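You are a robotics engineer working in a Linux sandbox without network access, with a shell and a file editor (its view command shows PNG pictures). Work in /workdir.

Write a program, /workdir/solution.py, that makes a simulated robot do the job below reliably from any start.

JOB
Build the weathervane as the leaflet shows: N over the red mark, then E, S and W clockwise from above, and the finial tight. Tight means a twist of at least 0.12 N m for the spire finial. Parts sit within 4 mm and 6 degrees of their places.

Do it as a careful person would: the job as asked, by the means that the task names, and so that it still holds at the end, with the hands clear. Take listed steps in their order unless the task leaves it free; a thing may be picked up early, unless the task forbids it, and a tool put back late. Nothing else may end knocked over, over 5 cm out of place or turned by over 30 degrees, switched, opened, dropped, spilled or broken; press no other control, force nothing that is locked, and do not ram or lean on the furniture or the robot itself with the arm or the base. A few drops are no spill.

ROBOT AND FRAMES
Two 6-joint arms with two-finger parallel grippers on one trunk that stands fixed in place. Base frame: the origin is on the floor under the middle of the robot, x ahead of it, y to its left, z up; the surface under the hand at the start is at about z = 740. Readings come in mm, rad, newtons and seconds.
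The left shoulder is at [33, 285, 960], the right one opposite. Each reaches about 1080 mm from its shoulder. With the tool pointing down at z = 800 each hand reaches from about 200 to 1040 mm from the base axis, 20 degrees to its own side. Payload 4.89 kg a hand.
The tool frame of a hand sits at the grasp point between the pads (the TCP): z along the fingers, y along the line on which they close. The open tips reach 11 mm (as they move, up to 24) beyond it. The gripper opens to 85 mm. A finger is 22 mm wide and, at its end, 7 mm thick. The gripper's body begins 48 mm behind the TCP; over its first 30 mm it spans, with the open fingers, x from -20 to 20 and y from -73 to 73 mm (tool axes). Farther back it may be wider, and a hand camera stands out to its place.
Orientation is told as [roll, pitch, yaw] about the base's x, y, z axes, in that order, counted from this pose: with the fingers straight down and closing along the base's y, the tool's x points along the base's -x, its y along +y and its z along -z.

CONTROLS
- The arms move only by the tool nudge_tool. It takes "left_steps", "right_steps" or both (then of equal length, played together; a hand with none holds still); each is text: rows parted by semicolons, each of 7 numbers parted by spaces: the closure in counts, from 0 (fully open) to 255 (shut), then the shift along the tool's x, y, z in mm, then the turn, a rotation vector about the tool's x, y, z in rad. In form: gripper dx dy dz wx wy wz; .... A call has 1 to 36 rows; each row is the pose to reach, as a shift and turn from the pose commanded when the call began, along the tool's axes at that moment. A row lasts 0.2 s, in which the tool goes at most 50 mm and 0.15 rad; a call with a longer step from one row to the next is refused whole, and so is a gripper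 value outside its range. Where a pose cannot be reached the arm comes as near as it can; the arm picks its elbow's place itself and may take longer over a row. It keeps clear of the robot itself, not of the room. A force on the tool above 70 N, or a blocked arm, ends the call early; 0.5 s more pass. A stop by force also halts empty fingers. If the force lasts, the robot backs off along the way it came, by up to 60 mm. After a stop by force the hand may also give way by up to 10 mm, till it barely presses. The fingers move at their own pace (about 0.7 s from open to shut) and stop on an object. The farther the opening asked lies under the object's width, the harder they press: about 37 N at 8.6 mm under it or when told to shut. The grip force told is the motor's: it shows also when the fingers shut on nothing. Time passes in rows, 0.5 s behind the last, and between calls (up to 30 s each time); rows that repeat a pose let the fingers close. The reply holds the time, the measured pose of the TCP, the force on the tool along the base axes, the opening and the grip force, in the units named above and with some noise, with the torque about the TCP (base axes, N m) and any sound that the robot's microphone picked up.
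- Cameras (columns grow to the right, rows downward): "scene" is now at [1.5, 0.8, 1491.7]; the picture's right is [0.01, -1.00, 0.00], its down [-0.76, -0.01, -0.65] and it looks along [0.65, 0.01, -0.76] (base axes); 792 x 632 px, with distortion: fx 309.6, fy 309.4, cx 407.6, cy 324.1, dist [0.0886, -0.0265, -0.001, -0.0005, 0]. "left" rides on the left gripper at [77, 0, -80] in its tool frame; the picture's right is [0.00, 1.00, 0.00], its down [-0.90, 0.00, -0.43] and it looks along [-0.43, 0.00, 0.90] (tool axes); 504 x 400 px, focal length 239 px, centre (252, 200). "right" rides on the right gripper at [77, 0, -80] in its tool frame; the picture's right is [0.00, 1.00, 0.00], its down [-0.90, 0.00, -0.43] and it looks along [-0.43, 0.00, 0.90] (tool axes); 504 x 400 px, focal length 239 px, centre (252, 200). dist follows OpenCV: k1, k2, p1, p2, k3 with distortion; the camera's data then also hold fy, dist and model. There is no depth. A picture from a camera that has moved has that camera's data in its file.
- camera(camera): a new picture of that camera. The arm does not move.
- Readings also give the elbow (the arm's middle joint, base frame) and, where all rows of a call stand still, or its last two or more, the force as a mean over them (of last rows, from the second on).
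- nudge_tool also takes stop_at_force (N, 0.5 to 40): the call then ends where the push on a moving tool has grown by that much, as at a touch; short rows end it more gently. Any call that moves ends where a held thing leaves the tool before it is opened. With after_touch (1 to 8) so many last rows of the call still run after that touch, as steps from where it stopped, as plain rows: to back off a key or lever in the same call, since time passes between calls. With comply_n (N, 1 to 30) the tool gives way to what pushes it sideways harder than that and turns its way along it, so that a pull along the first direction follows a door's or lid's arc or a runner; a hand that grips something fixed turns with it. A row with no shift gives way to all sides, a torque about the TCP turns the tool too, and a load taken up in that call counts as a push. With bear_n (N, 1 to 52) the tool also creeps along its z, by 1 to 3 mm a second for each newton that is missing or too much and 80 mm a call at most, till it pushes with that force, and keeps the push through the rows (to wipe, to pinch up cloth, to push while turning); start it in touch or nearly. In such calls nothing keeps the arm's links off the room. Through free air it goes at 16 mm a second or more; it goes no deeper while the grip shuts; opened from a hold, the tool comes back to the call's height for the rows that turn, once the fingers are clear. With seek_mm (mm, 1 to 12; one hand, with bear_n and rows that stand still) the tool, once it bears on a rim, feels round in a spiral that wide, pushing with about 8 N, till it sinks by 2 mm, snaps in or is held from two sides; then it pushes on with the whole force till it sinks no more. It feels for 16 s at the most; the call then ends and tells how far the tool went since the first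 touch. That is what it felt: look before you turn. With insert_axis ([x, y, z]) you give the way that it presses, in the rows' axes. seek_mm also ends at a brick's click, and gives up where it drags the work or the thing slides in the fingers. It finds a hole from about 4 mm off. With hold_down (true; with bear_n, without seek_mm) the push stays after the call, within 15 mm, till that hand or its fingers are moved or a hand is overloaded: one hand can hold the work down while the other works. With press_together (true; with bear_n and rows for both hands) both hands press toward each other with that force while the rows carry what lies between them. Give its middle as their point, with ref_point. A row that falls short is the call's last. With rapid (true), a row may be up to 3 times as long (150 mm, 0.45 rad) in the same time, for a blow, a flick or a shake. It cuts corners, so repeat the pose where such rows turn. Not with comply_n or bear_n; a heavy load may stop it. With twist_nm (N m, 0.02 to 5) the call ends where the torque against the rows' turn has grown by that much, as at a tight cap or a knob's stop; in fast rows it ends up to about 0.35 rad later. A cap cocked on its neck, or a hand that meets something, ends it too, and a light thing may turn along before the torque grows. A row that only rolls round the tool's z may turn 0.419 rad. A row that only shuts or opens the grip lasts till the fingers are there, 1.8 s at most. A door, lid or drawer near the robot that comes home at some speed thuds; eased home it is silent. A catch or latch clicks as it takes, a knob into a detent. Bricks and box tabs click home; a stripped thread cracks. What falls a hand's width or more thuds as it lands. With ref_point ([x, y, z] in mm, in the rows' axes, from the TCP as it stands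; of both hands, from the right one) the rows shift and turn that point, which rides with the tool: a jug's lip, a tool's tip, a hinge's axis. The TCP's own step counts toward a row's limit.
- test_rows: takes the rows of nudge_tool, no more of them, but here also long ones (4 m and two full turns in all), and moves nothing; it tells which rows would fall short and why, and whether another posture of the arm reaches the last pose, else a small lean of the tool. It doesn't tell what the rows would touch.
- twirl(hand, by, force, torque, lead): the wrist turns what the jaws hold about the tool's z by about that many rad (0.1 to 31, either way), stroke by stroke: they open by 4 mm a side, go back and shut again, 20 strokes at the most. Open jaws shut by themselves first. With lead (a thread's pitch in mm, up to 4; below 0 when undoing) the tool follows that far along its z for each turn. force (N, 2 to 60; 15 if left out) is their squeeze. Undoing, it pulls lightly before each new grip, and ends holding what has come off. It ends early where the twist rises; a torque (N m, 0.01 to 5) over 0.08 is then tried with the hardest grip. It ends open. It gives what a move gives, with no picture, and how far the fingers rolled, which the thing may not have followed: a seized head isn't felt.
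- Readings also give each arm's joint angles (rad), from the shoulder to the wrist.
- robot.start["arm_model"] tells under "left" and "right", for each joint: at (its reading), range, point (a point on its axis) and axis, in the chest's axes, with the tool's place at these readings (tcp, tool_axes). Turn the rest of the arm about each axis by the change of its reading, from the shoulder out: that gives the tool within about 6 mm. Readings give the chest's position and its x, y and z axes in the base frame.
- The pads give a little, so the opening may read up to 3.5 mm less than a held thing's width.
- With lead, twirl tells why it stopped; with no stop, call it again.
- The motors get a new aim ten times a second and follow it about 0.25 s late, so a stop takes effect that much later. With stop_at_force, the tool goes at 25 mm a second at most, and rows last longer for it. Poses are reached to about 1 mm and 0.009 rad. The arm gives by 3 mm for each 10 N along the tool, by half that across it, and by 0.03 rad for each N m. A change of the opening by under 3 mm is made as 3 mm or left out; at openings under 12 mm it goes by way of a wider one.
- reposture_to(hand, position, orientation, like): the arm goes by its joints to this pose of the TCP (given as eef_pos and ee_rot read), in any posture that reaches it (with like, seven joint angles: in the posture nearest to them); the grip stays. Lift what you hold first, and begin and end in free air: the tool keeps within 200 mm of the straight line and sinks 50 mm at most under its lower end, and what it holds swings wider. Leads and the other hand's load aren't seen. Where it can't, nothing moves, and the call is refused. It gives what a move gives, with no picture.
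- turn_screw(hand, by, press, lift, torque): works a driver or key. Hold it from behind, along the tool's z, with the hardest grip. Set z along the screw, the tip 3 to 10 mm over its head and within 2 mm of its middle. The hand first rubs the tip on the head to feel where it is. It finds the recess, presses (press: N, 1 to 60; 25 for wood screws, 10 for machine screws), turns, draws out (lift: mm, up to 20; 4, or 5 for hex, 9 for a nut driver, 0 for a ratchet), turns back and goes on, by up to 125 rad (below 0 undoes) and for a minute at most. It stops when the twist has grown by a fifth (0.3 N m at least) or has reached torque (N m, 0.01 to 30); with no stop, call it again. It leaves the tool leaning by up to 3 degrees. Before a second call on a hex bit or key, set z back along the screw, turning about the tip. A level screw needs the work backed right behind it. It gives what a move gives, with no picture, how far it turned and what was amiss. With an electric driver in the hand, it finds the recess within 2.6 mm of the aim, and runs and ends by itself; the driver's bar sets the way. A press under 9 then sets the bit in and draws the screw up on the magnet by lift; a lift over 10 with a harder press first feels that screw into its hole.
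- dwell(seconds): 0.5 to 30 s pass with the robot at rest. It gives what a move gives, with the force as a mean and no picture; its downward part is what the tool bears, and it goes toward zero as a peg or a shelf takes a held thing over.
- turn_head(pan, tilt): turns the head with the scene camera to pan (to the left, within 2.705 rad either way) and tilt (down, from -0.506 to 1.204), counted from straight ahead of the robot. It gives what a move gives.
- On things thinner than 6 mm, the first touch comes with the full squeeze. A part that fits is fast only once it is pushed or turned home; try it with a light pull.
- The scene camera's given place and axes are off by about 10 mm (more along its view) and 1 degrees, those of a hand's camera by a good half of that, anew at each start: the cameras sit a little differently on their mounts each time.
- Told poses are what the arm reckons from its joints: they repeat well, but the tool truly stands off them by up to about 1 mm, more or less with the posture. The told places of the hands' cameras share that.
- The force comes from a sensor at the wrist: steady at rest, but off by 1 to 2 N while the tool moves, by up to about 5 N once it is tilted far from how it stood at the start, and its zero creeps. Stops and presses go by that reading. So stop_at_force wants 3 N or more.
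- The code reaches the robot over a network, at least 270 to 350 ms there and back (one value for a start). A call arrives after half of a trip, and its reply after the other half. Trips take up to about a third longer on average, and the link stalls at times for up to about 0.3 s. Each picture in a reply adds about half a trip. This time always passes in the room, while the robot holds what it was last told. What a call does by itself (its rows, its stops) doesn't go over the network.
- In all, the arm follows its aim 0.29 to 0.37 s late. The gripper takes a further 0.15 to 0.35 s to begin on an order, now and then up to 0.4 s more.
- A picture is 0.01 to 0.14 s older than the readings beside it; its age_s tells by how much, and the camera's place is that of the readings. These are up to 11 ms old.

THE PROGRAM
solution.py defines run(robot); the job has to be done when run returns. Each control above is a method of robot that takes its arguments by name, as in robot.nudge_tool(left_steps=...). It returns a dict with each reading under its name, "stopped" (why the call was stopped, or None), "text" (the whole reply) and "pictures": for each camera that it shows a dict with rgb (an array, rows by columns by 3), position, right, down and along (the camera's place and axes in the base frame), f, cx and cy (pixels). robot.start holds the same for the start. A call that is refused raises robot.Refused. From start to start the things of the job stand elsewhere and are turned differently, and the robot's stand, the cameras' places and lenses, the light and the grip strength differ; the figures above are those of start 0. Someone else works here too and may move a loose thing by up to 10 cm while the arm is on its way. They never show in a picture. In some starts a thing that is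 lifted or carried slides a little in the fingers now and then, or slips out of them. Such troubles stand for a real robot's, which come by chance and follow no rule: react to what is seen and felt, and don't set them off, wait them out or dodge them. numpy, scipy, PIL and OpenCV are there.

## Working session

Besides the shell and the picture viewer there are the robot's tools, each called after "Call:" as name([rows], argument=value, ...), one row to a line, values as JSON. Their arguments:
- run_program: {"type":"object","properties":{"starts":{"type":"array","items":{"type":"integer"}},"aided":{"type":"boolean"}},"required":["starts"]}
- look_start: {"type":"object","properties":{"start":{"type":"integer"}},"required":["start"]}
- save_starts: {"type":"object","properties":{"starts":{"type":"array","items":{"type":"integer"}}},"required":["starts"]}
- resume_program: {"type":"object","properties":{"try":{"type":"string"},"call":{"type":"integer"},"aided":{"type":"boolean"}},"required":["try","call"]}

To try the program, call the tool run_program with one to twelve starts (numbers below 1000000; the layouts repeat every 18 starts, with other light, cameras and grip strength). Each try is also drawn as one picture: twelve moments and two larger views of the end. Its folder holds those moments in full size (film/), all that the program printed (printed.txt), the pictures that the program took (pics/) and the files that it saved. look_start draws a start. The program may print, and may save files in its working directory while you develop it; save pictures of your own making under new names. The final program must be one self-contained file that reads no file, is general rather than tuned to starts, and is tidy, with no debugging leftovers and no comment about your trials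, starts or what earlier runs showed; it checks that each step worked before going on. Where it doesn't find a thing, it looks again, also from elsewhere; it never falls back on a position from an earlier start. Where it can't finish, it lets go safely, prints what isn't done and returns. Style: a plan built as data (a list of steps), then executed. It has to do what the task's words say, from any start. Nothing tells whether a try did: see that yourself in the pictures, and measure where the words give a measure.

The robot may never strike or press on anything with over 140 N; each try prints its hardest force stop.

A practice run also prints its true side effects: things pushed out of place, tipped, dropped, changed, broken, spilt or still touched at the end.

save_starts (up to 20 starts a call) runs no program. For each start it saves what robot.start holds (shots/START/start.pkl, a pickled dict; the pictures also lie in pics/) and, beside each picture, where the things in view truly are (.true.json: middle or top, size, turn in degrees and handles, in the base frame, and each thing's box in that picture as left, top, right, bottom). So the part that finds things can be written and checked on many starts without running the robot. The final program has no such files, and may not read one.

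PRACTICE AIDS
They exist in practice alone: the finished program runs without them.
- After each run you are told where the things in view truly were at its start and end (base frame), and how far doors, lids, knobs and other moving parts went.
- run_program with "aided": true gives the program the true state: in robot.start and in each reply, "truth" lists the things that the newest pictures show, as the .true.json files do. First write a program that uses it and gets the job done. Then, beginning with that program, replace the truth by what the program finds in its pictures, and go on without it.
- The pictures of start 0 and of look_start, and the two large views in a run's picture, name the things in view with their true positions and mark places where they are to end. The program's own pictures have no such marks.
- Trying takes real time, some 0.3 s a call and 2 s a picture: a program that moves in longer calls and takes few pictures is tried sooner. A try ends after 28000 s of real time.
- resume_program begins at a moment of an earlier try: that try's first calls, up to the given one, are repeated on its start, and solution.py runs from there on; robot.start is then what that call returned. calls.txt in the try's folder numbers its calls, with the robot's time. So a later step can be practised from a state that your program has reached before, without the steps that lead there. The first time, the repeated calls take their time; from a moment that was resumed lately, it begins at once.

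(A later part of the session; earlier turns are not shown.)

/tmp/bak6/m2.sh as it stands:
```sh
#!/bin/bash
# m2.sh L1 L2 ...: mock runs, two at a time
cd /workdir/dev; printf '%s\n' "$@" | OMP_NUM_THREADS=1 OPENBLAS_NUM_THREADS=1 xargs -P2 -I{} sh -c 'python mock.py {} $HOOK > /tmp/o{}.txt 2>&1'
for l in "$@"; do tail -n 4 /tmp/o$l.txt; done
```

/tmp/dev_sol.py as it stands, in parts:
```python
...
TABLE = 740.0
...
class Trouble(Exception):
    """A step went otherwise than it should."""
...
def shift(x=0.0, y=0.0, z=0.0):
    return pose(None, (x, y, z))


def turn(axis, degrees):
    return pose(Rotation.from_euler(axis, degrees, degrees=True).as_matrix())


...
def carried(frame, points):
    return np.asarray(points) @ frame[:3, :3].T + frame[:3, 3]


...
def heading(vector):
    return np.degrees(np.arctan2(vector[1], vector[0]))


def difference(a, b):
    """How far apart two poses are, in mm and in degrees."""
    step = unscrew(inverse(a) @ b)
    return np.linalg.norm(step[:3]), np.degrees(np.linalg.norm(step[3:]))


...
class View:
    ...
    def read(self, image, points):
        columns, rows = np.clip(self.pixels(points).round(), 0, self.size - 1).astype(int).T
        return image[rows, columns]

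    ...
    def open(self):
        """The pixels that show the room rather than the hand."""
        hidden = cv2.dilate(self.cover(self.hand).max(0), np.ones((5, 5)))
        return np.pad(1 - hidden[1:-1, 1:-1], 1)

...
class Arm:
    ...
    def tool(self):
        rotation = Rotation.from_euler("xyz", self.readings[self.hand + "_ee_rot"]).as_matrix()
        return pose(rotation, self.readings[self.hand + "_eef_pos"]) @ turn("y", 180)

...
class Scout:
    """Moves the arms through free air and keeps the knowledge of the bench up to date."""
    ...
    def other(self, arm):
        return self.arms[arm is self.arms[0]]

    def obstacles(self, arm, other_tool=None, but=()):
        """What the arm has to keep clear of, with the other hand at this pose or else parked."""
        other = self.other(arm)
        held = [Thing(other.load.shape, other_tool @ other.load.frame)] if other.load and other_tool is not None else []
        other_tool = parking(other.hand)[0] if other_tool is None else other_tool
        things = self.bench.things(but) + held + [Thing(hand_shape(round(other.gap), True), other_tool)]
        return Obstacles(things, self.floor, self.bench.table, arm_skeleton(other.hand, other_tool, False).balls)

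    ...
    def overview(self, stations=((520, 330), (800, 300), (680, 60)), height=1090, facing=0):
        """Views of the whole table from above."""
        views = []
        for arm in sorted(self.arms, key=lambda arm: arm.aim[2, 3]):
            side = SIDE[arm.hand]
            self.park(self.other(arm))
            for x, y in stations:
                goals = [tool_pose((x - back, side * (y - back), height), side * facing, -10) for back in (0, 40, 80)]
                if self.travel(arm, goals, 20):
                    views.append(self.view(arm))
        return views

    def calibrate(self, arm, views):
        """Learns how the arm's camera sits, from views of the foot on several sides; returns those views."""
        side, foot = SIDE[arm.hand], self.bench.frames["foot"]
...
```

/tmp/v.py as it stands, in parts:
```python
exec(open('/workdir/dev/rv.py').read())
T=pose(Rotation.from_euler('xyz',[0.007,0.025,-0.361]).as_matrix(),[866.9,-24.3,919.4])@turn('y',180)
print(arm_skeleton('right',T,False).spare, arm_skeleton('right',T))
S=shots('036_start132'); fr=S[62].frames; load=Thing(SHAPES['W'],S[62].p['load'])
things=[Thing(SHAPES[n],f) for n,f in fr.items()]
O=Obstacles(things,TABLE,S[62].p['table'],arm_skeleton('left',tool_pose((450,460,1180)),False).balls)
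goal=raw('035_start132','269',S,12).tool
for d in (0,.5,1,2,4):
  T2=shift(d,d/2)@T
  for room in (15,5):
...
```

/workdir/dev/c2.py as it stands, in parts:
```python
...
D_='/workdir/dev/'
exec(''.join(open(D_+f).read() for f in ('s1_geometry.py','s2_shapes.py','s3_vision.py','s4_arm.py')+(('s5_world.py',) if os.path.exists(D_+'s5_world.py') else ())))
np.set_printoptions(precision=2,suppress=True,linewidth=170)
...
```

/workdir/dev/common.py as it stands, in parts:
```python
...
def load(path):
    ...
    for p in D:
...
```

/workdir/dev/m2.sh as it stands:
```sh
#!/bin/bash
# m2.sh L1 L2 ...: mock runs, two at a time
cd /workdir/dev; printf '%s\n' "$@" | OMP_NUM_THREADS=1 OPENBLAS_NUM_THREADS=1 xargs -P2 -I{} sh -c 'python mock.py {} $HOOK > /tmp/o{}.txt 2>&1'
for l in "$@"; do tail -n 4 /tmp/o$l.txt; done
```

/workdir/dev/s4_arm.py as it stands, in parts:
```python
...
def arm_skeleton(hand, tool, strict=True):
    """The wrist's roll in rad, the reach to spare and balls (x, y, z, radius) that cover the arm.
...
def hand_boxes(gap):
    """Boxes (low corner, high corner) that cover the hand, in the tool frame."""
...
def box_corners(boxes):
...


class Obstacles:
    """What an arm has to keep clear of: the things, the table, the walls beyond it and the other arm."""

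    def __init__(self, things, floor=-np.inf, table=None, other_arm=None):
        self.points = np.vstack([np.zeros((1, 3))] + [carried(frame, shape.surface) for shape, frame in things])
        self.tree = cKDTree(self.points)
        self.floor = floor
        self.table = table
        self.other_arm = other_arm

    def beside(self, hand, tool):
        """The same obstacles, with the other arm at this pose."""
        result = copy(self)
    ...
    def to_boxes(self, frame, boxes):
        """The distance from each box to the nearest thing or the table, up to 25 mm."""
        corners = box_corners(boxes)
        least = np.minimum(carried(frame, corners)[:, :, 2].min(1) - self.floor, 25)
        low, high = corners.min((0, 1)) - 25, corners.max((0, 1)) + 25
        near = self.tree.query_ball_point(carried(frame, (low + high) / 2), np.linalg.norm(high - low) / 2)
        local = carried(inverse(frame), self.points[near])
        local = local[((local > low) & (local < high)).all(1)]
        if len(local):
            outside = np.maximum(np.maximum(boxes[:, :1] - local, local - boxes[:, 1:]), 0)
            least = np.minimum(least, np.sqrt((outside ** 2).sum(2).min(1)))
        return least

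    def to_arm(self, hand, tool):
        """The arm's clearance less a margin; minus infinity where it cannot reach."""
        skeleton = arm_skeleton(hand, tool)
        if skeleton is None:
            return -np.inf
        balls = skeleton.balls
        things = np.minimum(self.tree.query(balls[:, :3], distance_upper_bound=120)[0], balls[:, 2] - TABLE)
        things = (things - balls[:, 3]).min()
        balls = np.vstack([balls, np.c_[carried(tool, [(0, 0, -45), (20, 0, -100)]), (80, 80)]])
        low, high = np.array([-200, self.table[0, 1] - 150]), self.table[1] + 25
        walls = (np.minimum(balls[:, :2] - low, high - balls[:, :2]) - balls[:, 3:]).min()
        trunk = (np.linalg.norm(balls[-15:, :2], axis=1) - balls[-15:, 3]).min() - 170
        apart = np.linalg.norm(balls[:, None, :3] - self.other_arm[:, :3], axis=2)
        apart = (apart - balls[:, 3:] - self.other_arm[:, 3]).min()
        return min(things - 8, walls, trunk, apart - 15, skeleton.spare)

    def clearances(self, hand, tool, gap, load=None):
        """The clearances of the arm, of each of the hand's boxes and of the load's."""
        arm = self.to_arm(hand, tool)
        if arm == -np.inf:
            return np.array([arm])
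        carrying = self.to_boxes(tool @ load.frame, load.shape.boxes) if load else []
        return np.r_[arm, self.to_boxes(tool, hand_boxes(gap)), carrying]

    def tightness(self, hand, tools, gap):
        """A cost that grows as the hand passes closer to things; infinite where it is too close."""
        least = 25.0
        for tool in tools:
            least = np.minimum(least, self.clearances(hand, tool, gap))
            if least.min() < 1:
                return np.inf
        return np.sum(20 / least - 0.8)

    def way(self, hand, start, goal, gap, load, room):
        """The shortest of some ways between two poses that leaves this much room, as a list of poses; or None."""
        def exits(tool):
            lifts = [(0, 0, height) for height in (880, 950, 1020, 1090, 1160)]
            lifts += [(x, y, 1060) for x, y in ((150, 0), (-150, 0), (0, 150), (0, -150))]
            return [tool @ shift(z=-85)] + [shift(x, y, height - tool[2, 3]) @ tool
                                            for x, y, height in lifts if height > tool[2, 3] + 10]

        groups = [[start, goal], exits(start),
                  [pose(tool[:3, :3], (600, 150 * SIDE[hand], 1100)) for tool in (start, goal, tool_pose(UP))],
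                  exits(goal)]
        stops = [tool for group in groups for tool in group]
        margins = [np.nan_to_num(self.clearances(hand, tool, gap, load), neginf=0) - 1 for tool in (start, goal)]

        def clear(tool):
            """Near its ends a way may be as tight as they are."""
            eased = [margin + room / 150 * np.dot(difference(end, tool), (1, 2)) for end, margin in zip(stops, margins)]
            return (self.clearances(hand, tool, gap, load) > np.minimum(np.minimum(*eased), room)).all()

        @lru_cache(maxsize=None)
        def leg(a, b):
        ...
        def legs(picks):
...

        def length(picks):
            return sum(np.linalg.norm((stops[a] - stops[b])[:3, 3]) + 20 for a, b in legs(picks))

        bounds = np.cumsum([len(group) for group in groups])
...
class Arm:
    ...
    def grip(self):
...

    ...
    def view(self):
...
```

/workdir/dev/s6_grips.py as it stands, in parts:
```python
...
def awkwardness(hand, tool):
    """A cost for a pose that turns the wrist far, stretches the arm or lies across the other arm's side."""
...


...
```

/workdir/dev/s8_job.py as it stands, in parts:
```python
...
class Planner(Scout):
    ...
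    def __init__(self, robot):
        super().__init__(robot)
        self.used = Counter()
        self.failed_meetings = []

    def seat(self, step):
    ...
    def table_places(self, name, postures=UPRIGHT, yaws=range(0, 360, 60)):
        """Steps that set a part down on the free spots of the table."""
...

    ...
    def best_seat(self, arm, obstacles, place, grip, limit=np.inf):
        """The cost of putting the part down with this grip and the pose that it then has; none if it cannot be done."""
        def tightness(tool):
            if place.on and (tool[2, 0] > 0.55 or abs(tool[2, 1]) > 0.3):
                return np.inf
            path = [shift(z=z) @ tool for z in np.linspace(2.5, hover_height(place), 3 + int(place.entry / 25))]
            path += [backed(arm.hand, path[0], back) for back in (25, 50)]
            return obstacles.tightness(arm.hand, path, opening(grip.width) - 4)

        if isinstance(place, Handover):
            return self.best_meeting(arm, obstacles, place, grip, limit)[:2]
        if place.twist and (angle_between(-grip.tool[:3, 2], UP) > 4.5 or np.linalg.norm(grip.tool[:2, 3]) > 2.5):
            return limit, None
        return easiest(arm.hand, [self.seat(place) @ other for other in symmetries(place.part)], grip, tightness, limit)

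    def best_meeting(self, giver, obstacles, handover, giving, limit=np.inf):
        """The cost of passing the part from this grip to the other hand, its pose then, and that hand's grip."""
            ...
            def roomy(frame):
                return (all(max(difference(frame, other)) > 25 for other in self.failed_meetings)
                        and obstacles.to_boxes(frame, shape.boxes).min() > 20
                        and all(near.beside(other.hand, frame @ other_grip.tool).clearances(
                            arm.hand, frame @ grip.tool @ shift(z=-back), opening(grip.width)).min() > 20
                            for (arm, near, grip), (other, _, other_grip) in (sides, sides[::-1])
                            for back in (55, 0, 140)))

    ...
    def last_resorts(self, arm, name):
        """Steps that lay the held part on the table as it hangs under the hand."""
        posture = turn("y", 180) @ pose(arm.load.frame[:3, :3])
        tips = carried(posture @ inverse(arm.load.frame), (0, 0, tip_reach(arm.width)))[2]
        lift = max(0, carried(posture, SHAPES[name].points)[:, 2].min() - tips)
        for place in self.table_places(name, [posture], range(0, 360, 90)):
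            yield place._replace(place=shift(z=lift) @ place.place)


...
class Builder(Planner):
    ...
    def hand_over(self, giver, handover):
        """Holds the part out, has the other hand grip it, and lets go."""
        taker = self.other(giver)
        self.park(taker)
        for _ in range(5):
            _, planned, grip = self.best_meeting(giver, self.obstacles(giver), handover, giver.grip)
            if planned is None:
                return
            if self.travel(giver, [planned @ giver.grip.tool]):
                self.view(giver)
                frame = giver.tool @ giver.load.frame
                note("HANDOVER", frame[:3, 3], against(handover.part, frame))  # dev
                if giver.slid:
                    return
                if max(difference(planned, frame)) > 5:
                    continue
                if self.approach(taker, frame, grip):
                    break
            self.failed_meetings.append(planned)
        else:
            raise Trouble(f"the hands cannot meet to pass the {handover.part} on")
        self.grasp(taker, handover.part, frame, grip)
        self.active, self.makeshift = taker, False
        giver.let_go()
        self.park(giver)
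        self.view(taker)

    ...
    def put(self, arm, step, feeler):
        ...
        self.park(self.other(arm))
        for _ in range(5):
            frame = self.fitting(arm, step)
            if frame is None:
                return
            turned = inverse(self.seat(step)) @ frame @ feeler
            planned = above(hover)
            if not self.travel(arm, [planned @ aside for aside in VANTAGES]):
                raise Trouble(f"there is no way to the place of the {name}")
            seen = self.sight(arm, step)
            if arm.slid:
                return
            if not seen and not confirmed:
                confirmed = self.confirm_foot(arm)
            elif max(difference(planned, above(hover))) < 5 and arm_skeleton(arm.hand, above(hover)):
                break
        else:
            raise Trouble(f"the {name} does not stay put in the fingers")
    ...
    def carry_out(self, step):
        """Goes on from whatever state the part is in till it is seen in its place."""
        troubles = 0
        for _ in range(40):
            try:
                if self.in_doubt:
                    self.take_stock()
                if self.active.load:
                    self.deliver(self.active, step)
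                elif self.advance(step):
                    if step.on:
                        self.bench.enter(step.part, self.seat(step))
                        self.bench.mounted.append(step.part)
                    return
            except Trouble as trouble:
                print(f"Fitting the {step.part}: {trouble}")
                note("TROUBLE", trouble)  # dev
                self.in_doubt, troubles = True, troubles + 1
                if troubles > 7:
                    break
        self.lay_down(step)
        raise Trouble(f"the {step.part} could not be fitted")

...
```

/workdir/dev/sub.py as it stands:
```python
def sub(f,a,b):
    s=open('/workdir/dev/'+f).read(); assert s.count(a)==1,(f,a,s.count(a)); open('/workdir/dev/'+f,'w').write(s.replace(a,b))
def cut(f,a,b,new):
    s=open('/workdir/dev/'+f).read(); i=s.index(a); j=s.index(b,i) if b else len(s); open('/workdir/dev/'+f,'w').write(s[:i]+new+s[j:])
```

```bash
cd /workdir/dev; cat > /tmp/e.py <<'EOF'
exec(open('/workdir/dev/sub.py').read())
sub('s4_arm.py','''    """What an arm has to keep clear of: the things, the table, the walls beyond it and the other arm."""''',
'''    """What an arm has to keep clear of: the things, the table, the walls beyond it and the other arm.

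    With a floor above the table, the hand is also to stay over that height.
    """''')
sub('s4_arm.py',"[:, :, 2].min(1) - self.floor, 25)","[:, :, 2].min(1) - min(self.floor, TABLE), 25)")
sub('s4_arm.py','''    def to_arm(self, hand, tool):
        """The arm's clearance less a margin; minus infinity where it cannot reach."""
        skeleton = arm_skeleton(hand, tool)
        if skeleton is None:
            return -np.inf
        balls = skeleton.balls
''','''    def to_arm(self, skeleton, tool):
        """The arm's distances, less margins, to the things, the walls, the trunk, the other arm and its reach's end."""
        balls = skeleton.balls
''')
sub('s4_arm.py',"        return min(things - 8, walls, trunk, apart - 15, skeleton.spare)","        return things - 8, walls, trunk, apart - 15, skeleton.spare")
cut('s4_arm.py','    def clearances(self','    def tightness(self','''    def clearances(self, hand, tool, gap, load=None, strict=True):
        """The arm's clearances, those of each box of the hand and its load, and their height over a raised floor."""
        skeleton = arm_skeleton(hand, tool, strict)
        if skeleton is None:
            return np.array([-np.inf])
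        bodies = [(tool, hand_boxes(gap))] + ([(tool @ load.frame, load.shape.boxes)] if load else [])
        heights = [carried(frame, box_corners(boxes))[:, :, 2].min() - self.floor
                   for frame, boxes in bodies if self.floor > TABLE]
        return np.concatenate([self.to_arm(skeleton, tool), *(self.to_boxes(*body) for body in bodies), heights])

''')
sub('s4_arm.py',"np.nan_to_num(self.clearances(hand, tool, gap, load), neginf=0) - 1","self.clearances(hand, tool, gap, load, strict=False) - 1")
sub('s7_look.py','''                    views.append(self.view(arm))
        return views
''','''                    views.append(self.view(arm))
        if not views:
            raise Trouble("neither hand has a way to look over the table")
        return views
''')
EOF
python /tmp/e.py; python build.py; cp ../solution.py /tmp/dev_sol.py; cp final_v2.py ../solution.py; python /tmp/v.py | head -3; cat md.sh md1.sh; export SOL=/tmp/dev_sol.py; timeout 570 ./m2.sh 6 3 17 2 7 12 | cut -c1-150; for l in 6 3 17 2 7 12; do echo $l $(grep -h "spare" /tmp/m$l/log.txt | awk '{printf "%d ",$3}') $(grep -c "no way\|STOPOVER\|HANDOVER" /tmp/m$l/log.txt); done
```

```text
2107 lines
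0.7969201000835255 None
0 True 15 None
0 True 5 (17, np.float64(5.116660359936986), array([866.9 , -54.3 , 947.52]))
#!/bin/bash
# md.sh seed_idx ...: mock runs of dropped parts
cd /workdir/dev; cp /workdir/solution.py /tmp/sol_md.py; export SOL=/tmp/sol_md.py OMP_NUM_THREADS=1 OPENBLAS_NUM_THREADS=1
printf '%s\n' "$@" | xargs -P2 -I{} sh -c 'D=$(echo {} | tr _ " "); L=$(python -c "import pickle;s,i=\"$D\".split();print(pickle.load(open(f\"/tmp/drops_{s}.pkl\",\"rb\"))[int(i)][0])"); DROP="$D" timeout 900 python mock.py $L /workdir/dev/h_drop.py > /tmp/od{}.txt 2>&1'
for l in "$@"; do grep -v "^Fitting" /tmp/od$l.txt | tail -n 3 | sed 's/ off .*//'; done
#!/bin/bash
# md.sh seed_idx ...: mock runs of dropped parts
cd /workdir/dev;  export SOL=/tmp/sol_md.py OMP_NUM_THREADS=1 OPENBLAS_NUM_THREADS=1
printf '%s\n' "$@" | xargs -P1 -I{} sh -c 'D=$(echo {} | tr _ " "); L=$(python -c "import pickle;s,i=\"$D\".split();print(pickle.load(open(f\"/tmp/drops_{s}.pkl\",\"rb\"))[int(i)][0])"); DROP="$D" timeout 900 python mock.py $L /workdir/dev/h_drop.py > /tmp/od{}.txt 2>&1'
for l in "$@"; do grep -v "^Fitting" /tmp/od$l.txt | tail -n 3 | sed 's/ off .*//'; done
The weathervane is built and its finial is tight.
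6 calls 267 rows 1620 pics 90 94s off [0.0, 0.0, 0.1, 0.1, 0.2, 0.2, 0.0, 0.2, 0.1, 0.0]
The weathervane is built and its finial is tight.
3 calls 294 rows 1845 pics 97 91s off [0.1, 0.2, 0.1, 0.5, 0.3, 0.4, 0.1, 0.0, 0.1, 0.1]
The weathervane is built and its finial is tight.
17 calls 270 rows 1609 pics 90 83s off [0.1, 0.1, 0.4, 0.1, 0.1, 0.1, 0.1, 0.1, 0.2, 0.0]
The weathervane is built and its finial is tight.
2 calls 265 rows 1539 pics 90 86s off [0.0, 0.0, 0.4, 0.1, 0.2, 0.1, 0.0, 0.0, 0.3, 0.0]
The weathervane is built and its finial is tight.
7 calls 295 rows 1741 pics 99 86s off [0.0, 0.2, 0.5, 0.4, 0.1, 0.2, 0.0, 0.1, 0.5, 0.1]
The weathervane is built and its finial is tight.
12 calls 266 rows 1586 pics 90 86s off [0.0, 0.2, 0.3, 0.2, 0.3, 0.5, 0.0, 0.0, 0.3, 0.1]
6 198 157 97 87 31 23 111 92 10 20 0
3 193 194 15 86 52 18 147 13 72 14 30 1
17 170 150 44 19 30 87 133 88 38 19 0
2 205 154 111 124 10 16 157 25 25 27 0
7 202 185 136 32 17 96 472 67 27 58 30 1
12 313 289 21 152 193 59 281 144 143 145 0
```

```bash
cd /workdir/dev; ls /tmp/drops_*.pkl /tmp/od*.txt | xargs -n1 basename | tr '\n' ' '; cat h_drop.py | cut -c1-200 | head -30
```

```text
drops_1.pkl drops_2.pkl od1_0.txt od1_1.txt od1_11.txt od1_14.txt od1_15.txt od1_25.txt od1_3.txt od1_30.txt od1_37.txt od1_46.txt od1_47.txt od1_49.txt od1_51.txt od1_8.txt od2_12.txt od2_14.txt od2_16.txt od2_2.txt od2_21.txt od2_22.txt od2_26.txt od2_32.txt od2_33.txt od2_35.txt od2_36.txt od2_37.txt od2_4.txt od2_43.txt od2_45.txt od2_49.txt od2_5.txt od2_9.txt # DROP="seed idx": the part lies where it fell; only its step is run
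seed,idx=os.environ['DROP'].split(); L_,k_,f_=pickle.load(open(f'/tmp/drops_{seed}.pkl','rb'))[int(idx)]
for s_ in PLAN[:k_]: m.P[s_.part]=m.P[s_.on]@s_.place
m.P[PLAN[k_].part]=f_
def settle_(s,h):
    for n in SELF_RIGHTING:
        f=s.P[n]
        if all(v[0]!=n for v in s.held.values()) and f[2,3]<752 and 2<min(angle_between(f[:3,2],UP),180-angle_between(f[:3,2],UP))<35:
            f=pointed(f,UP*np.sign(f[2,2])); f[2,3]+=740-carried(f,SHAPES[n].points)[:,2].min(); s.P[n]=f
m.hook=settle_
def run(robot):
    b=Builder(robot); b.bench.frames={n:f.copy() for n,f in m.P.items()}; b.bench.mounted=[s.part for s in PLAN[:k_]]
    b.bench.table=np.array([[m.back-850,m.left-1300],[m.back,m.left]]); b.bench.last_seen={n:carried(f,SHAPES[n].middle) for n,f in m.P.items()}
    del b.bench.frames[PLAN[k_].part]; b.bench.last_seen[PLAN[k_].part]=m.P['foot'][:3,3]
    for a in b.arms: a.camera.correction=screw(np.array([2,-3,5,.005,-.004,.003])); a.camera.tone=np.log(rgb(0,0,0)+6).astype(np.float32)
    b.in_doubt=True
    try: b.carry_out(PLAN[k_]); print('DONE',seed,idx,PLAN[k_].part)
    except Trouble as t: print('FAILED',seed,idx,PLAN[k_].part,t)
    print(' | '.join(re.sub(r'\s+',' ',l)[:46] for l in LOG if re.match('move|put|HANDOVER|TROUBLE|MOCK|MISS',l))[:900])
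```

```bash
cd /workdir/dev; cp /tmp/dev_sol.py ../solution.py; cases=$(ls /tmp/od*.txt | xargs -n1 basename | sed 's/od//; s/.txt//'); mkdir -p /tmp/old_od; cp /tmp/od*.txt /tmp/old_od/; (sleep 5; cp final_v2.py ../solution.py) & ./md.sh $cases > /tmp/md_all.txt 2>&1; export SOL=/tmp/dev_sol.py; ./m2.sh 0 1 4 5 8 9 10 11 13 14 15 16 > /tmp/m2_all.txt 2>&1; echo finished
```

```text
Still running in the background as job /tmp/bash_jobs.1000/67beab48406b (pid 26101).
```

```bash
for i in $(seq 1 57); do [ -f /tmp/bash_jobs.1000/67beab48406b/rc ] && break; sleep 10; done; grep -h "^DONE\|^FAILED\|Error" /tmp/md_all.txt | awk '{print $1}' | sort | uniq -c; grep "FAILED\|Error" /tmp/md_all.txt
```

```text
     30 DONE
      2 FAILED
FAILED 1 0 W the W could not be fitted
FAILED 2 21 small globe the small globe could not be fitted
```

```bash
cat /tmp/m2_all.txt | grep -v "is built" | cut -c1-140; for c in 1_0 2_21; do echo == $c; tail -n 4 /tmp/old_od/od$c.txt | cut -c1-300; echo --; cat /tmp/od$c.txt | cut -c1-500; done; grep -c "no way" /tmp/m[12]_*/log.txt | grep -v ":0"
```

```text
0 calls 267 rows 1566 pics 90 97s off [0.0, 0.1, 0.2, 0.4, 0.3, 0.3, 0.0, 0.0, 0.3, 0.1]
1 calls 267 rows 1606 pics 90 93s off [0.0, 0.2, 0.1, 0.3, 0.3, 0.3, 0.0, 0.1, 0.2, 0.0]
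4 calls 285 rows 1658 pics 95 106s off [0.0, 0.0, 0.2, 0.4, 0.1, 0.1, 0.1, 0.0, 0.2, 0.0]
5 calls 271 rows 1641 pics 90 99s off [0.1, 0.2, 0.2, 0.1, 0.2, 0.0, 0.0, 0.0, 0.3, 0.1]
8 calls 289 rows 1680 pics 95 113s off [0.1, 0.2, 0.3, 0.2, 0.2, 0.7, 0.1, 0.1, 0.0, 0.0]
9 calls 269 rows 1620 pics 90 85s off [0.1, 0.3, 0.1, 0.2, 0.3, 0.4, 0.0, 0.1, 0.3, 0.1]
10 calls 285 rows 1647 pics 95 116s off [0.1, 0.2, 0.1, 0.1, 0.2, 0.4, 0.1, 0.0, 0.4, 0.1]
11 calls 286 rows 1621 pics 95 92s off [0.0, 0.2, 0.5, 0.3, 0.2, 0.3, 0.0, 0.0, 0.2, 0.1]
13 calls 282 rows 1836 pics 92 115s off [0.1, 0.3, 0.3, 0.1, 0.2, 0.1, 0.0, 0.1, 0.3, 0.1]
14 calls 287 rows 1654 pics 95 106s off [0.1, 0.1, 0.2, 0.3, 0.2, 0.1, 0.0, 0.0, 0.2, 0.1]
15 calls 288 rows 1716 pics 95 112s off [0.0, 0.1, 0.5, 0.2, 0.2, 0.2, 0.1, 0.0, 0.3, 0.1]
16 calls 269 rows 1606 pics 90 96s off [0.1, 0.2, 0.3, 0.2, 0.3, 0.2, 0.0, 0.1, 0.4, 0.1]
== 1_0
Fitting the W: there is no way to the place of the W
DONE 1 0 W
move W right 53.30 [ 63.5 -16.4 54. ] 36.88 sl | put STOPOVER [420. -40. 746.] 0 90 [0. 0.] | TROUBLE there is no way to the place of the W | put STOPOVER [420. -40. 746.] 0 90 [0. 0.] | move W right 52.70 [ 46. -24.3 6. ] 6 slant 90 | HANDOVER [462.6 -1. 842.8] W d[ 0.1 0. -0.1] t | put direct [0. 
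8 calls 57 rows 374 pics 23 75s off [0.0, 0.0, 0.0, 0.0, 0.0, 0.2, 235.8, 360.2, 364.6, 275.9]
--
Fitting the W: there is no way to the place of the W
Fitting the W: there is no way to the place of the W
Fitting the W: there is no way to the place of the W
Fitting the W: there is no way to the place of the W
Fitting the W: there is no way to the place of the W
Fitting the W: there is no way to the place of the W
Fitting the W: there is no way to the place of the W
Fitting the W: there is no way to the place of the W
FAILED 1 0 W the W could not be fitted
move W right 53.24 [ 63.5 -16.4 54. ] 36.88 sl | put STOPOVER [420. -40. 746.] 0 90 [0. 0.] | TROUBLE there is no way to the place of the W | put STOPOVER [420. -40. 746.] 0 90 [0. 0.] | TROUBLE there is no way to the place of the W | put STOPOVER [420. -40. 746.] 0 90 [0. 0.] | TROUBLE there is no way to the place of the W | put STOPOVER [420. -40. 746.] 0 90 [0. 0.] | TROUBLE there is no way to the place of the W | put STOPOVER [420. -40. 746.] 0 90 [0. 0.] | TROUBLE there is no way to the pla
8 calls 49 rows 348 pics 31 187s off [0.0, 0.0, 0.0, 0.0, 0.0, 120.7, 235.8, 360.2, 364.6, 275.9]
== 2_21
DONE 2 21 small globe
move small globe left 60.32 [-9.9 1.9 13.6] 39 | put STOPOVER [420. 360. 766.9] -97 114 [0. 0.] | move small globe left 27.75 [-6.6 0. 26.8] 39  | put direct [0. 0.]
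6 calls 46 rows 311 pics 20 54s off [0.0, 0.0, 0.0, 0.0, 0.0, 0.0, 0.0, 289.4, 275.1, 410.0]
--
Fitting the small globe: there is no way to the place of the small globe
Fitting the small globe: there is no way to the place of the small globe
Fitting the small globe: there is no way to the place of the small globe
Fitting the small globe: there is no way to the place of the small globe
Fitting the small globe: there is no way to the place of the small globe
Fitting the small globe: there is no way to the place of the small globe
Fitting the small globe: there is no way to the place of the small globe
Fitting the small globe: there is no way to the place of the small globe
FAILED 2 21 small globe the small globe could not be fitted
move small globe right 59.73 [ 4.4 8.9 22.8] 3 | put STOPOVER [420. 360. 752.] 28 64 [0. 0.] | TROUBLE there is no way to the place of the sm | put STOPOVER [420. 360. 752.] 28 64 [0. 0.] | TROUBLE there is no way to the place of the sm | put STOPOVER [420. 360. 752.] 28 64 [0. 0.] | TROUBLE there is no way to the place of the sm | put STOPOVER [420. 360. 752.] 28 64 [0. 0.] | TROUBLE there is no way to the place of the sm | put STOPOVER [420. 360. 752.] 28 64 [0. 0.] | TROUBLE there is no way t
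6 calls 51 rows 355 pics 32 223s off [0.0, 0.0, 0.0, 0.0, 0.0, 0.0, 122.3, 289.4, 275.1, 410.0]
/tmp/m1_0/log.txt:48
/tmp/m2_14/log.txt:2
/tmp/m2_21/log.txt:48
/tmp/m2_49/log.txt:2
```

```bash
cd /workdir/dev; cat > h_why.py <<'EOF'
exec(open('/workdir/dev/h_drop.py').read())
_tr=Scout.travel
def travel(self,arm,goals,margin=0):
    ok=_tr(self,arm,goals,margin)
    if not ok and arm.load:
        O=self.obstacles(arm,self.other(arm).tool)
        print('start',arm.aim[:3,3],arm.aim[:3,2],heading(arm.aim[:3,1]),'roll',arm_skeleton(arm.hand,arm.aim).roll,O.clearances(arm.hand,arm.aim,arm.gap,arm.load)[:5],O.clearances(arm.hand,arm.aim,arm.gap,arm.load).min(),self.floor)
        for g in goals:
            c=O.clearances(arm.hand,g,arm.gap,arm.load); s=arm_skeleton(arm.hand,g); print('goal',g[:3,3],g[:3,2],heading(g[:3,1]),s and s.roll,c[:5],c.min(),c.argmin())
        g=goals[-1]
        for nm,a in (('start',arm.aim),('goal',g)):
          for h in (880,950,1020,1090,1160):
            t=shift(z=h-a[2,3])@a; c=O.clearances(arm.hand,t,arm.gap,arm.load); print(nm,h,c[:5],c.min())
        print('other',self.other(arm).tool[:3,3]); sys.exit()
    return ok
Scout.travel=travel
EOF
export SOL=/tmp/dev_sol.py OMP_NUM_THREADS=1 OPENBLAS_NUM_THREADS=1; (DROP="1 0" python mock.py 8 /workdir/dev/h_why.py > /tmp/w1.txt 2>&1) & DROP="2 21" python mock.py 6 /workdir/dev/h_why.py > /tmp/w2.txt 2>&1; wait; cat /tmp/w1.txt /tmp/w2.txt
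```

```text
start [ 689.3 -107.6  819.2] [ 0.   0.7 -0.7] -177.41052679981817 roll -1.624855008873421 [ 32.2 189.  416.4 408.8 288.6] 2.5226152514189106 740.0
goal [501.4   5.4 793.2] [ 0.  -0.7 -0.7] -0.02028073478651941 2.493194925825271 [101.6  95.8 223.4 234.4 168.9] 25.0 5
goal [465.4   5.5 793.1] [ 0.  -0.7 -0.7] -0.02028073478651941 2.5265217588233293 [101.6  92.3 191.2 213.2 189. ] 25.0 5
goal [483.4   3.3 795.3] [ 0.  -0.7 -0.7] -0.02028073478651941 2.5076430644770706 [103.7  94.3 206.6 227.7 180.7] 25.0 5
goal [483.5  14.  784.7] [ 0.  -0.7 -0.7] -0.02028073478651941 2.5177187409446153 [ 93.1  93.2 210.2 221.7 172.5] 21.107971479407297 16
start 880 [ 61.5 189.  416.4 407.6 282.2] 0.0
start 950 [142.  189.  416.4 405.8 266.5] 19.660828546292485
start 1020 [142.  189.  416.4 402.6 242.7] 25.0
start 1090 [142.  189.  416.4 393.7 211.7] 25.0
start 1160 [142.  189.  416.4 389.4 174.5] 25.0
goal 880 [142.   93.2 210.2 237.9 157.8] 25.0
goal 950 [142.   93.2 210.2 188.3 138.5] 25.0
goal 1020 [142.   93.2 210.2 148.4 112.9] 25.0
goal 1090 [142.   93.2 210.2 123.   81.4] 25.0
goal 1160 [142.   93.2 210.2 117.1  44.9] 25.0
other [ 450.  420. 1180.]
start [743.6  50.  812.6] [ 0.8 -0.  -0.6] 83.29090312647895 roll 0.5294969367401088 [ 39.4 115.2 267.6 291.2 207. ] 9.444163605557668 740.0
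goal [436.5 362.4 792.7] [ 0. -0. -1.] 90.0 0.9673558278495635 [142.   76.4 235.7 151.   56.4] 10.047266877760194 21
goal [436.5 326.4 792.7] [ 0. -0. -1.] 90.0 0.942645486772329 [ 63.3  78.3 214.5 153.   89. ] 10.047266877760194 21
goal [439.5 344.4 792.7] [ 0. -0. -1.] 90.0 0.9523231805716441 [ 63.5  77.6 227.3 154.1  71.4] 10.047266877760194 21
goal [424.5 344.4 792.7] [ 0. -0. -1.] 90.0 0.9669564600072996 [142.   76.4 215.5 141.2  78. ] 10.047266877760194 21
start 880 [ 60.6 115.2 267.6 294.9 209.9] 0.0
start 950 [142.  115.2 267.6 282.9 205. ] 17.827936307878222
start 1020 [142.  115.2 267.6 250.2 192.3] 25.0
start 1090 [142.  115.2 267.6 229.1 172.2] 25.0
start 1160 [142.  115.2 267.6 221.7 145.4] 25.0
goal 880 [-19.7  76.4 215.5  84.   64.2] -19.692045590851244
goal 950 [-42.8  76.4 215.5  16.7  46.1] -42.760771273779945
goal 1020 [-54.4  76.4 215.5 -44.5  22.3] -54.3759314810096
goal 1090 [-inf] -inf
goal 1160 [-inf] -inf
other [ 450.  380. 1180.]
```

```bash
cd /workdir/dev; cat > /tmp/e.py <<'EOF'
exec(open('/workdir/dev/sub.py').read())
sub('s4_arm.py','''        groups = [[start, goal], exits(start),
''','''        sideways = [turn("z", yaw) @ shift(110, 0, 15) @ turn("z", -yaw) @ start for yaw in range(0, 360, 45)]
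        groups = [[start, goal], sideways, exits(start),
''')
sub('s4_arm.py','''            return sum(np.linalg.norm((stops[a] - stops[b])[:3, 3]) + 20 for a, b in legs(picks))
''','''            """Slipping out sideways counts as the longest way."""
            return (bounds[0] <= picks[1] < bounds[1],
                    sum(np.linalg.norm((stops[a] - stops[b])[:3, 3]) + 20 for a, b in legs(picks)))
''')
sub('s8_job.py',"        self.failed_meetings = []\n",'''        self.dead_ends = []

    def untried(self, frame):
        """Whether the pose differs from those to which no way was found for the part."""
        return all(max(difference(frame, other)) > 25 for other in self.dead_ends)
''')
sub('s8_job.py','''                return (all(max(difference(frame, other)) > 25 for other in self.failed_meetings)
                        and obstacles.to_boxes''','''                return (self.untried(frame) and obstacles.to_boxes''')
sub('s8_job.py',"self.failed_meetings.append(planned)","self.dead_ends.append(planned)")
sub('s8_job.py','''            return self.best_meeting(arm, obstacles, place, grip, limit)[:2]
''','''            return self.best_meeting(arm, obstacles, place, grip, limit)[:2]
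        if not place.on and not self.untried(place.place):
            return limit, None
''')
sub('s8_job.py','''                raise Trouble(f"there is no way to the place of the {name}")
''','''                if step.on:
                    raise Trouble(f"there is no way to the place of the {name}")
                self.dead_ends.append(step.place)
                return
''')
sub('s8_job.py','''        """Steps that lay the held part on the table as it hangs under the hand."""''','''        """Steps that lay the held part on the table as it hangs under the hand, the easiest first."""''')
sub('s8_job.py','''        for place in self.table_places(name, [posture], range(0, 360, 90)):
            yield place._replace(place=shift(z=lift) @ place.place)
''','''        places = self.table_places(name, [posture], range(0, 360, 90))
        for place in sorted(places, key=lambda place: awkwardness(arm.hand, place.place @ arm.grip.tool)):
            yield place._replace(place=shift(z=lift) @ place.place)
''')
sub('s8_job.py',"        troubles = 0\n","        troubles, self.dead_ends = 0, []\n")
EOF
python /tmp/e.py; sed -n '/def way/,/^def backed/p' s4_arm.py
```

```text
    def way(self, hand, start, goal, gap, load, room):
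        """The shortest of some ways between two poses that leaves this much room, as a list of poses; or None."""
        def exits(tool):
            lifts = [(0, 0, height) for height in (880, 950, 1020, 1090, 1160)]
            lifts += [(x, y, 1060) for x, y in ((150, 0), (-150, 0), (0, 150), (0, -150))]
            return [tool @ shift(z=-85)] + [shift(x, y, height - tool[2, 3]) @ tool
                                            for x, y, height in lifts if height > tool[2, 3] + 10]

        sideways = [turn("z", yaw) @ shift(110, 0, 15) @ turn("z", -yaw) @ start for yaw in range(0, 360, 45)]
        groups = [[start, goal], sideways, exits(start),
                  [pose(tool[:3, :3], (600, 150 * SIDE[hand], 1100)) for tool in (start, goal, tool_pose(UP))],
                  exits(goal)]
        stops = [tool for group in groups for tool in group]
        margins = [self.clearances(hand, tool, gap, load, strict=False) - 1 for tool in (start, goal)]

        def clear(tool):
            """Near its ends a way may be as tight as they are."""
            eased = [margin + room / 150 * np.dot(difference(end, tool), (1, 2)) for end, margin in zip(stops, margins)]
            return (self.clearances(hand, tool, gap, load) > np.minimum(np.minimum(*eased), room)).all()

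        @lru_cache(maxsize=None)
        def leg(a, b):
            poses = route(hand, stops[a], stops[b], 15)
            if poses and all(map(clear, poses)):
                poses = route(hand, stops[a], stops[b])
                return poses and poses + poses[-1:]
            return None

        def legs(picks):
            return list(zip(picks, picks[1:]))

        def length(picks):
            """Slipping out sideways counts as the longest way."""
            return (bounds[0] <= picks[1] < bounds[1],
                    sum(np.linalg.norm((stops[a] - stops[b])[:3, 3]) + 20 for a, b in legs(picks)))

        bounds = np.cumsum([len(group) for group in groups])
        ways = [[0, *filter(None, picks), 1] for picks in product(*([0, *range(*span)] for span in legs(bounds)))]
        for way in sorted(ways, key=length):
            if leg(*way[:2]) and leg(*way[-2:]) and all(leg(*ends) for ends in legs(way)):
                return [tool for ends in legs(way) for tool in leg(*ends)]
        return None


def backed(hand, tool, distance):
```

```bash
cd /workdir/dev; ls; wc -l s*.py; cat build.py; cat md.sh m2.sh
```

```text
bak1
bak2
bak3
bak4
bak5
bak6
bak7
build.py
c2.py
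cal.pkl
common.py
digest.py
drop.py
e1.py
e2.py
e3.py
e4.py
final_v1.py
final_v2.py
h_drop.py
h_lie.py
h_mem.py
h_why.py
ld.py
m2.sh
md.sh
md1.sh
memlog.sh
mock.py
old_vision.py
pf2.py
pp.py
res.py
rv.py
s0_dev.py
s1_geometry.py
s2_shapes.py
s3_vision.py
s4_arm.py
s5_world.py
s6_grips.py
s7_look.py
s8_job.py
show.py
sub.py
t1.py
t2.py
t_cal.py
t_drop.py
t_sg.py
t_sg2.py
why.py
x_jam.py
x_t2.py
x_t3.py
x_torque.py
xlib.py
    25 s0_dev.py
   100 s1_geometry.py
   238 s2_shapes.py
   367 s3_vision.py
   304 s4_arm.py
   213 s5_world.py
   127 s6_grips.py
   215 s7_look.py
   519 s8_job.py
    19 show.py
     4 sub.py
  2131 total
import sys,glob,re
final='final' in sys.argv
fs=sorted(glob.glob('/workdir/dev/s[1-9]_*.py'))
parts=[open(f).read().strip('\n') for f in fs]
if not final: parts.insert(1,open('/workdir/dev/s0_dev.py').read())
s='\n\n\n'.join(parts)+'\n'
if final: s=''.join(l for l in s.splitlines(True) if not l.rstrip().endswith('# dev'))
for a in sys.argv[1:]:
    if a.endswith('.py'): s+='\n\n'+open(a).read()
open('/workdir/solution.py','w').write(s); compile(s,'solution.py','exec'); print(len(s.splitlines()),'lines')
#!/bin/bash
# md.sh seed_idx ...: mock runs of dropped parts
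cd /workdir/dev; cp /workdir/solution.py /tmp/sol_md.py; export SOL=/tmp/sol_md.py OMP_NUM_THREADS=1 OPENBLAS_NUM_THREADS=1
printf '%s\n' "$@" | xargs -P2 -I{} sh -c 'D=$(echo {} | tr _ " "); L=$(python -c "import pickle;s,i=\"$D\".split();print(pickle.load(open(f\"/tmp/drops_{s}.pkl\",\"rb\"))[int(i)][0])"); DROP="$D" timeout 900 python mock.py $L /workdir/dev/h_drop.py > /tmp/od{}.txt 2>&1'
for l in "$@"; do grep -v "^Fitting" /tmp/od$l.txt | tail -n 3 | sed 's/ off .*//'; done
#!/bin/bash
# m2.sh L1 L2 ...: mock runs, two at a time
cd /workdir/dev; printf '%s\n' "$@" | OMP_NUM_THREADS=1 OPENBLAS_NUM_THREADS=1 xargs -P2 -I{} sh -c 'python mock.py {} $HOOK > /tmp/o{}.txt 2>&1'
for l in "$@"; do tail -n 4 /tmp/o$l.txt; done
```

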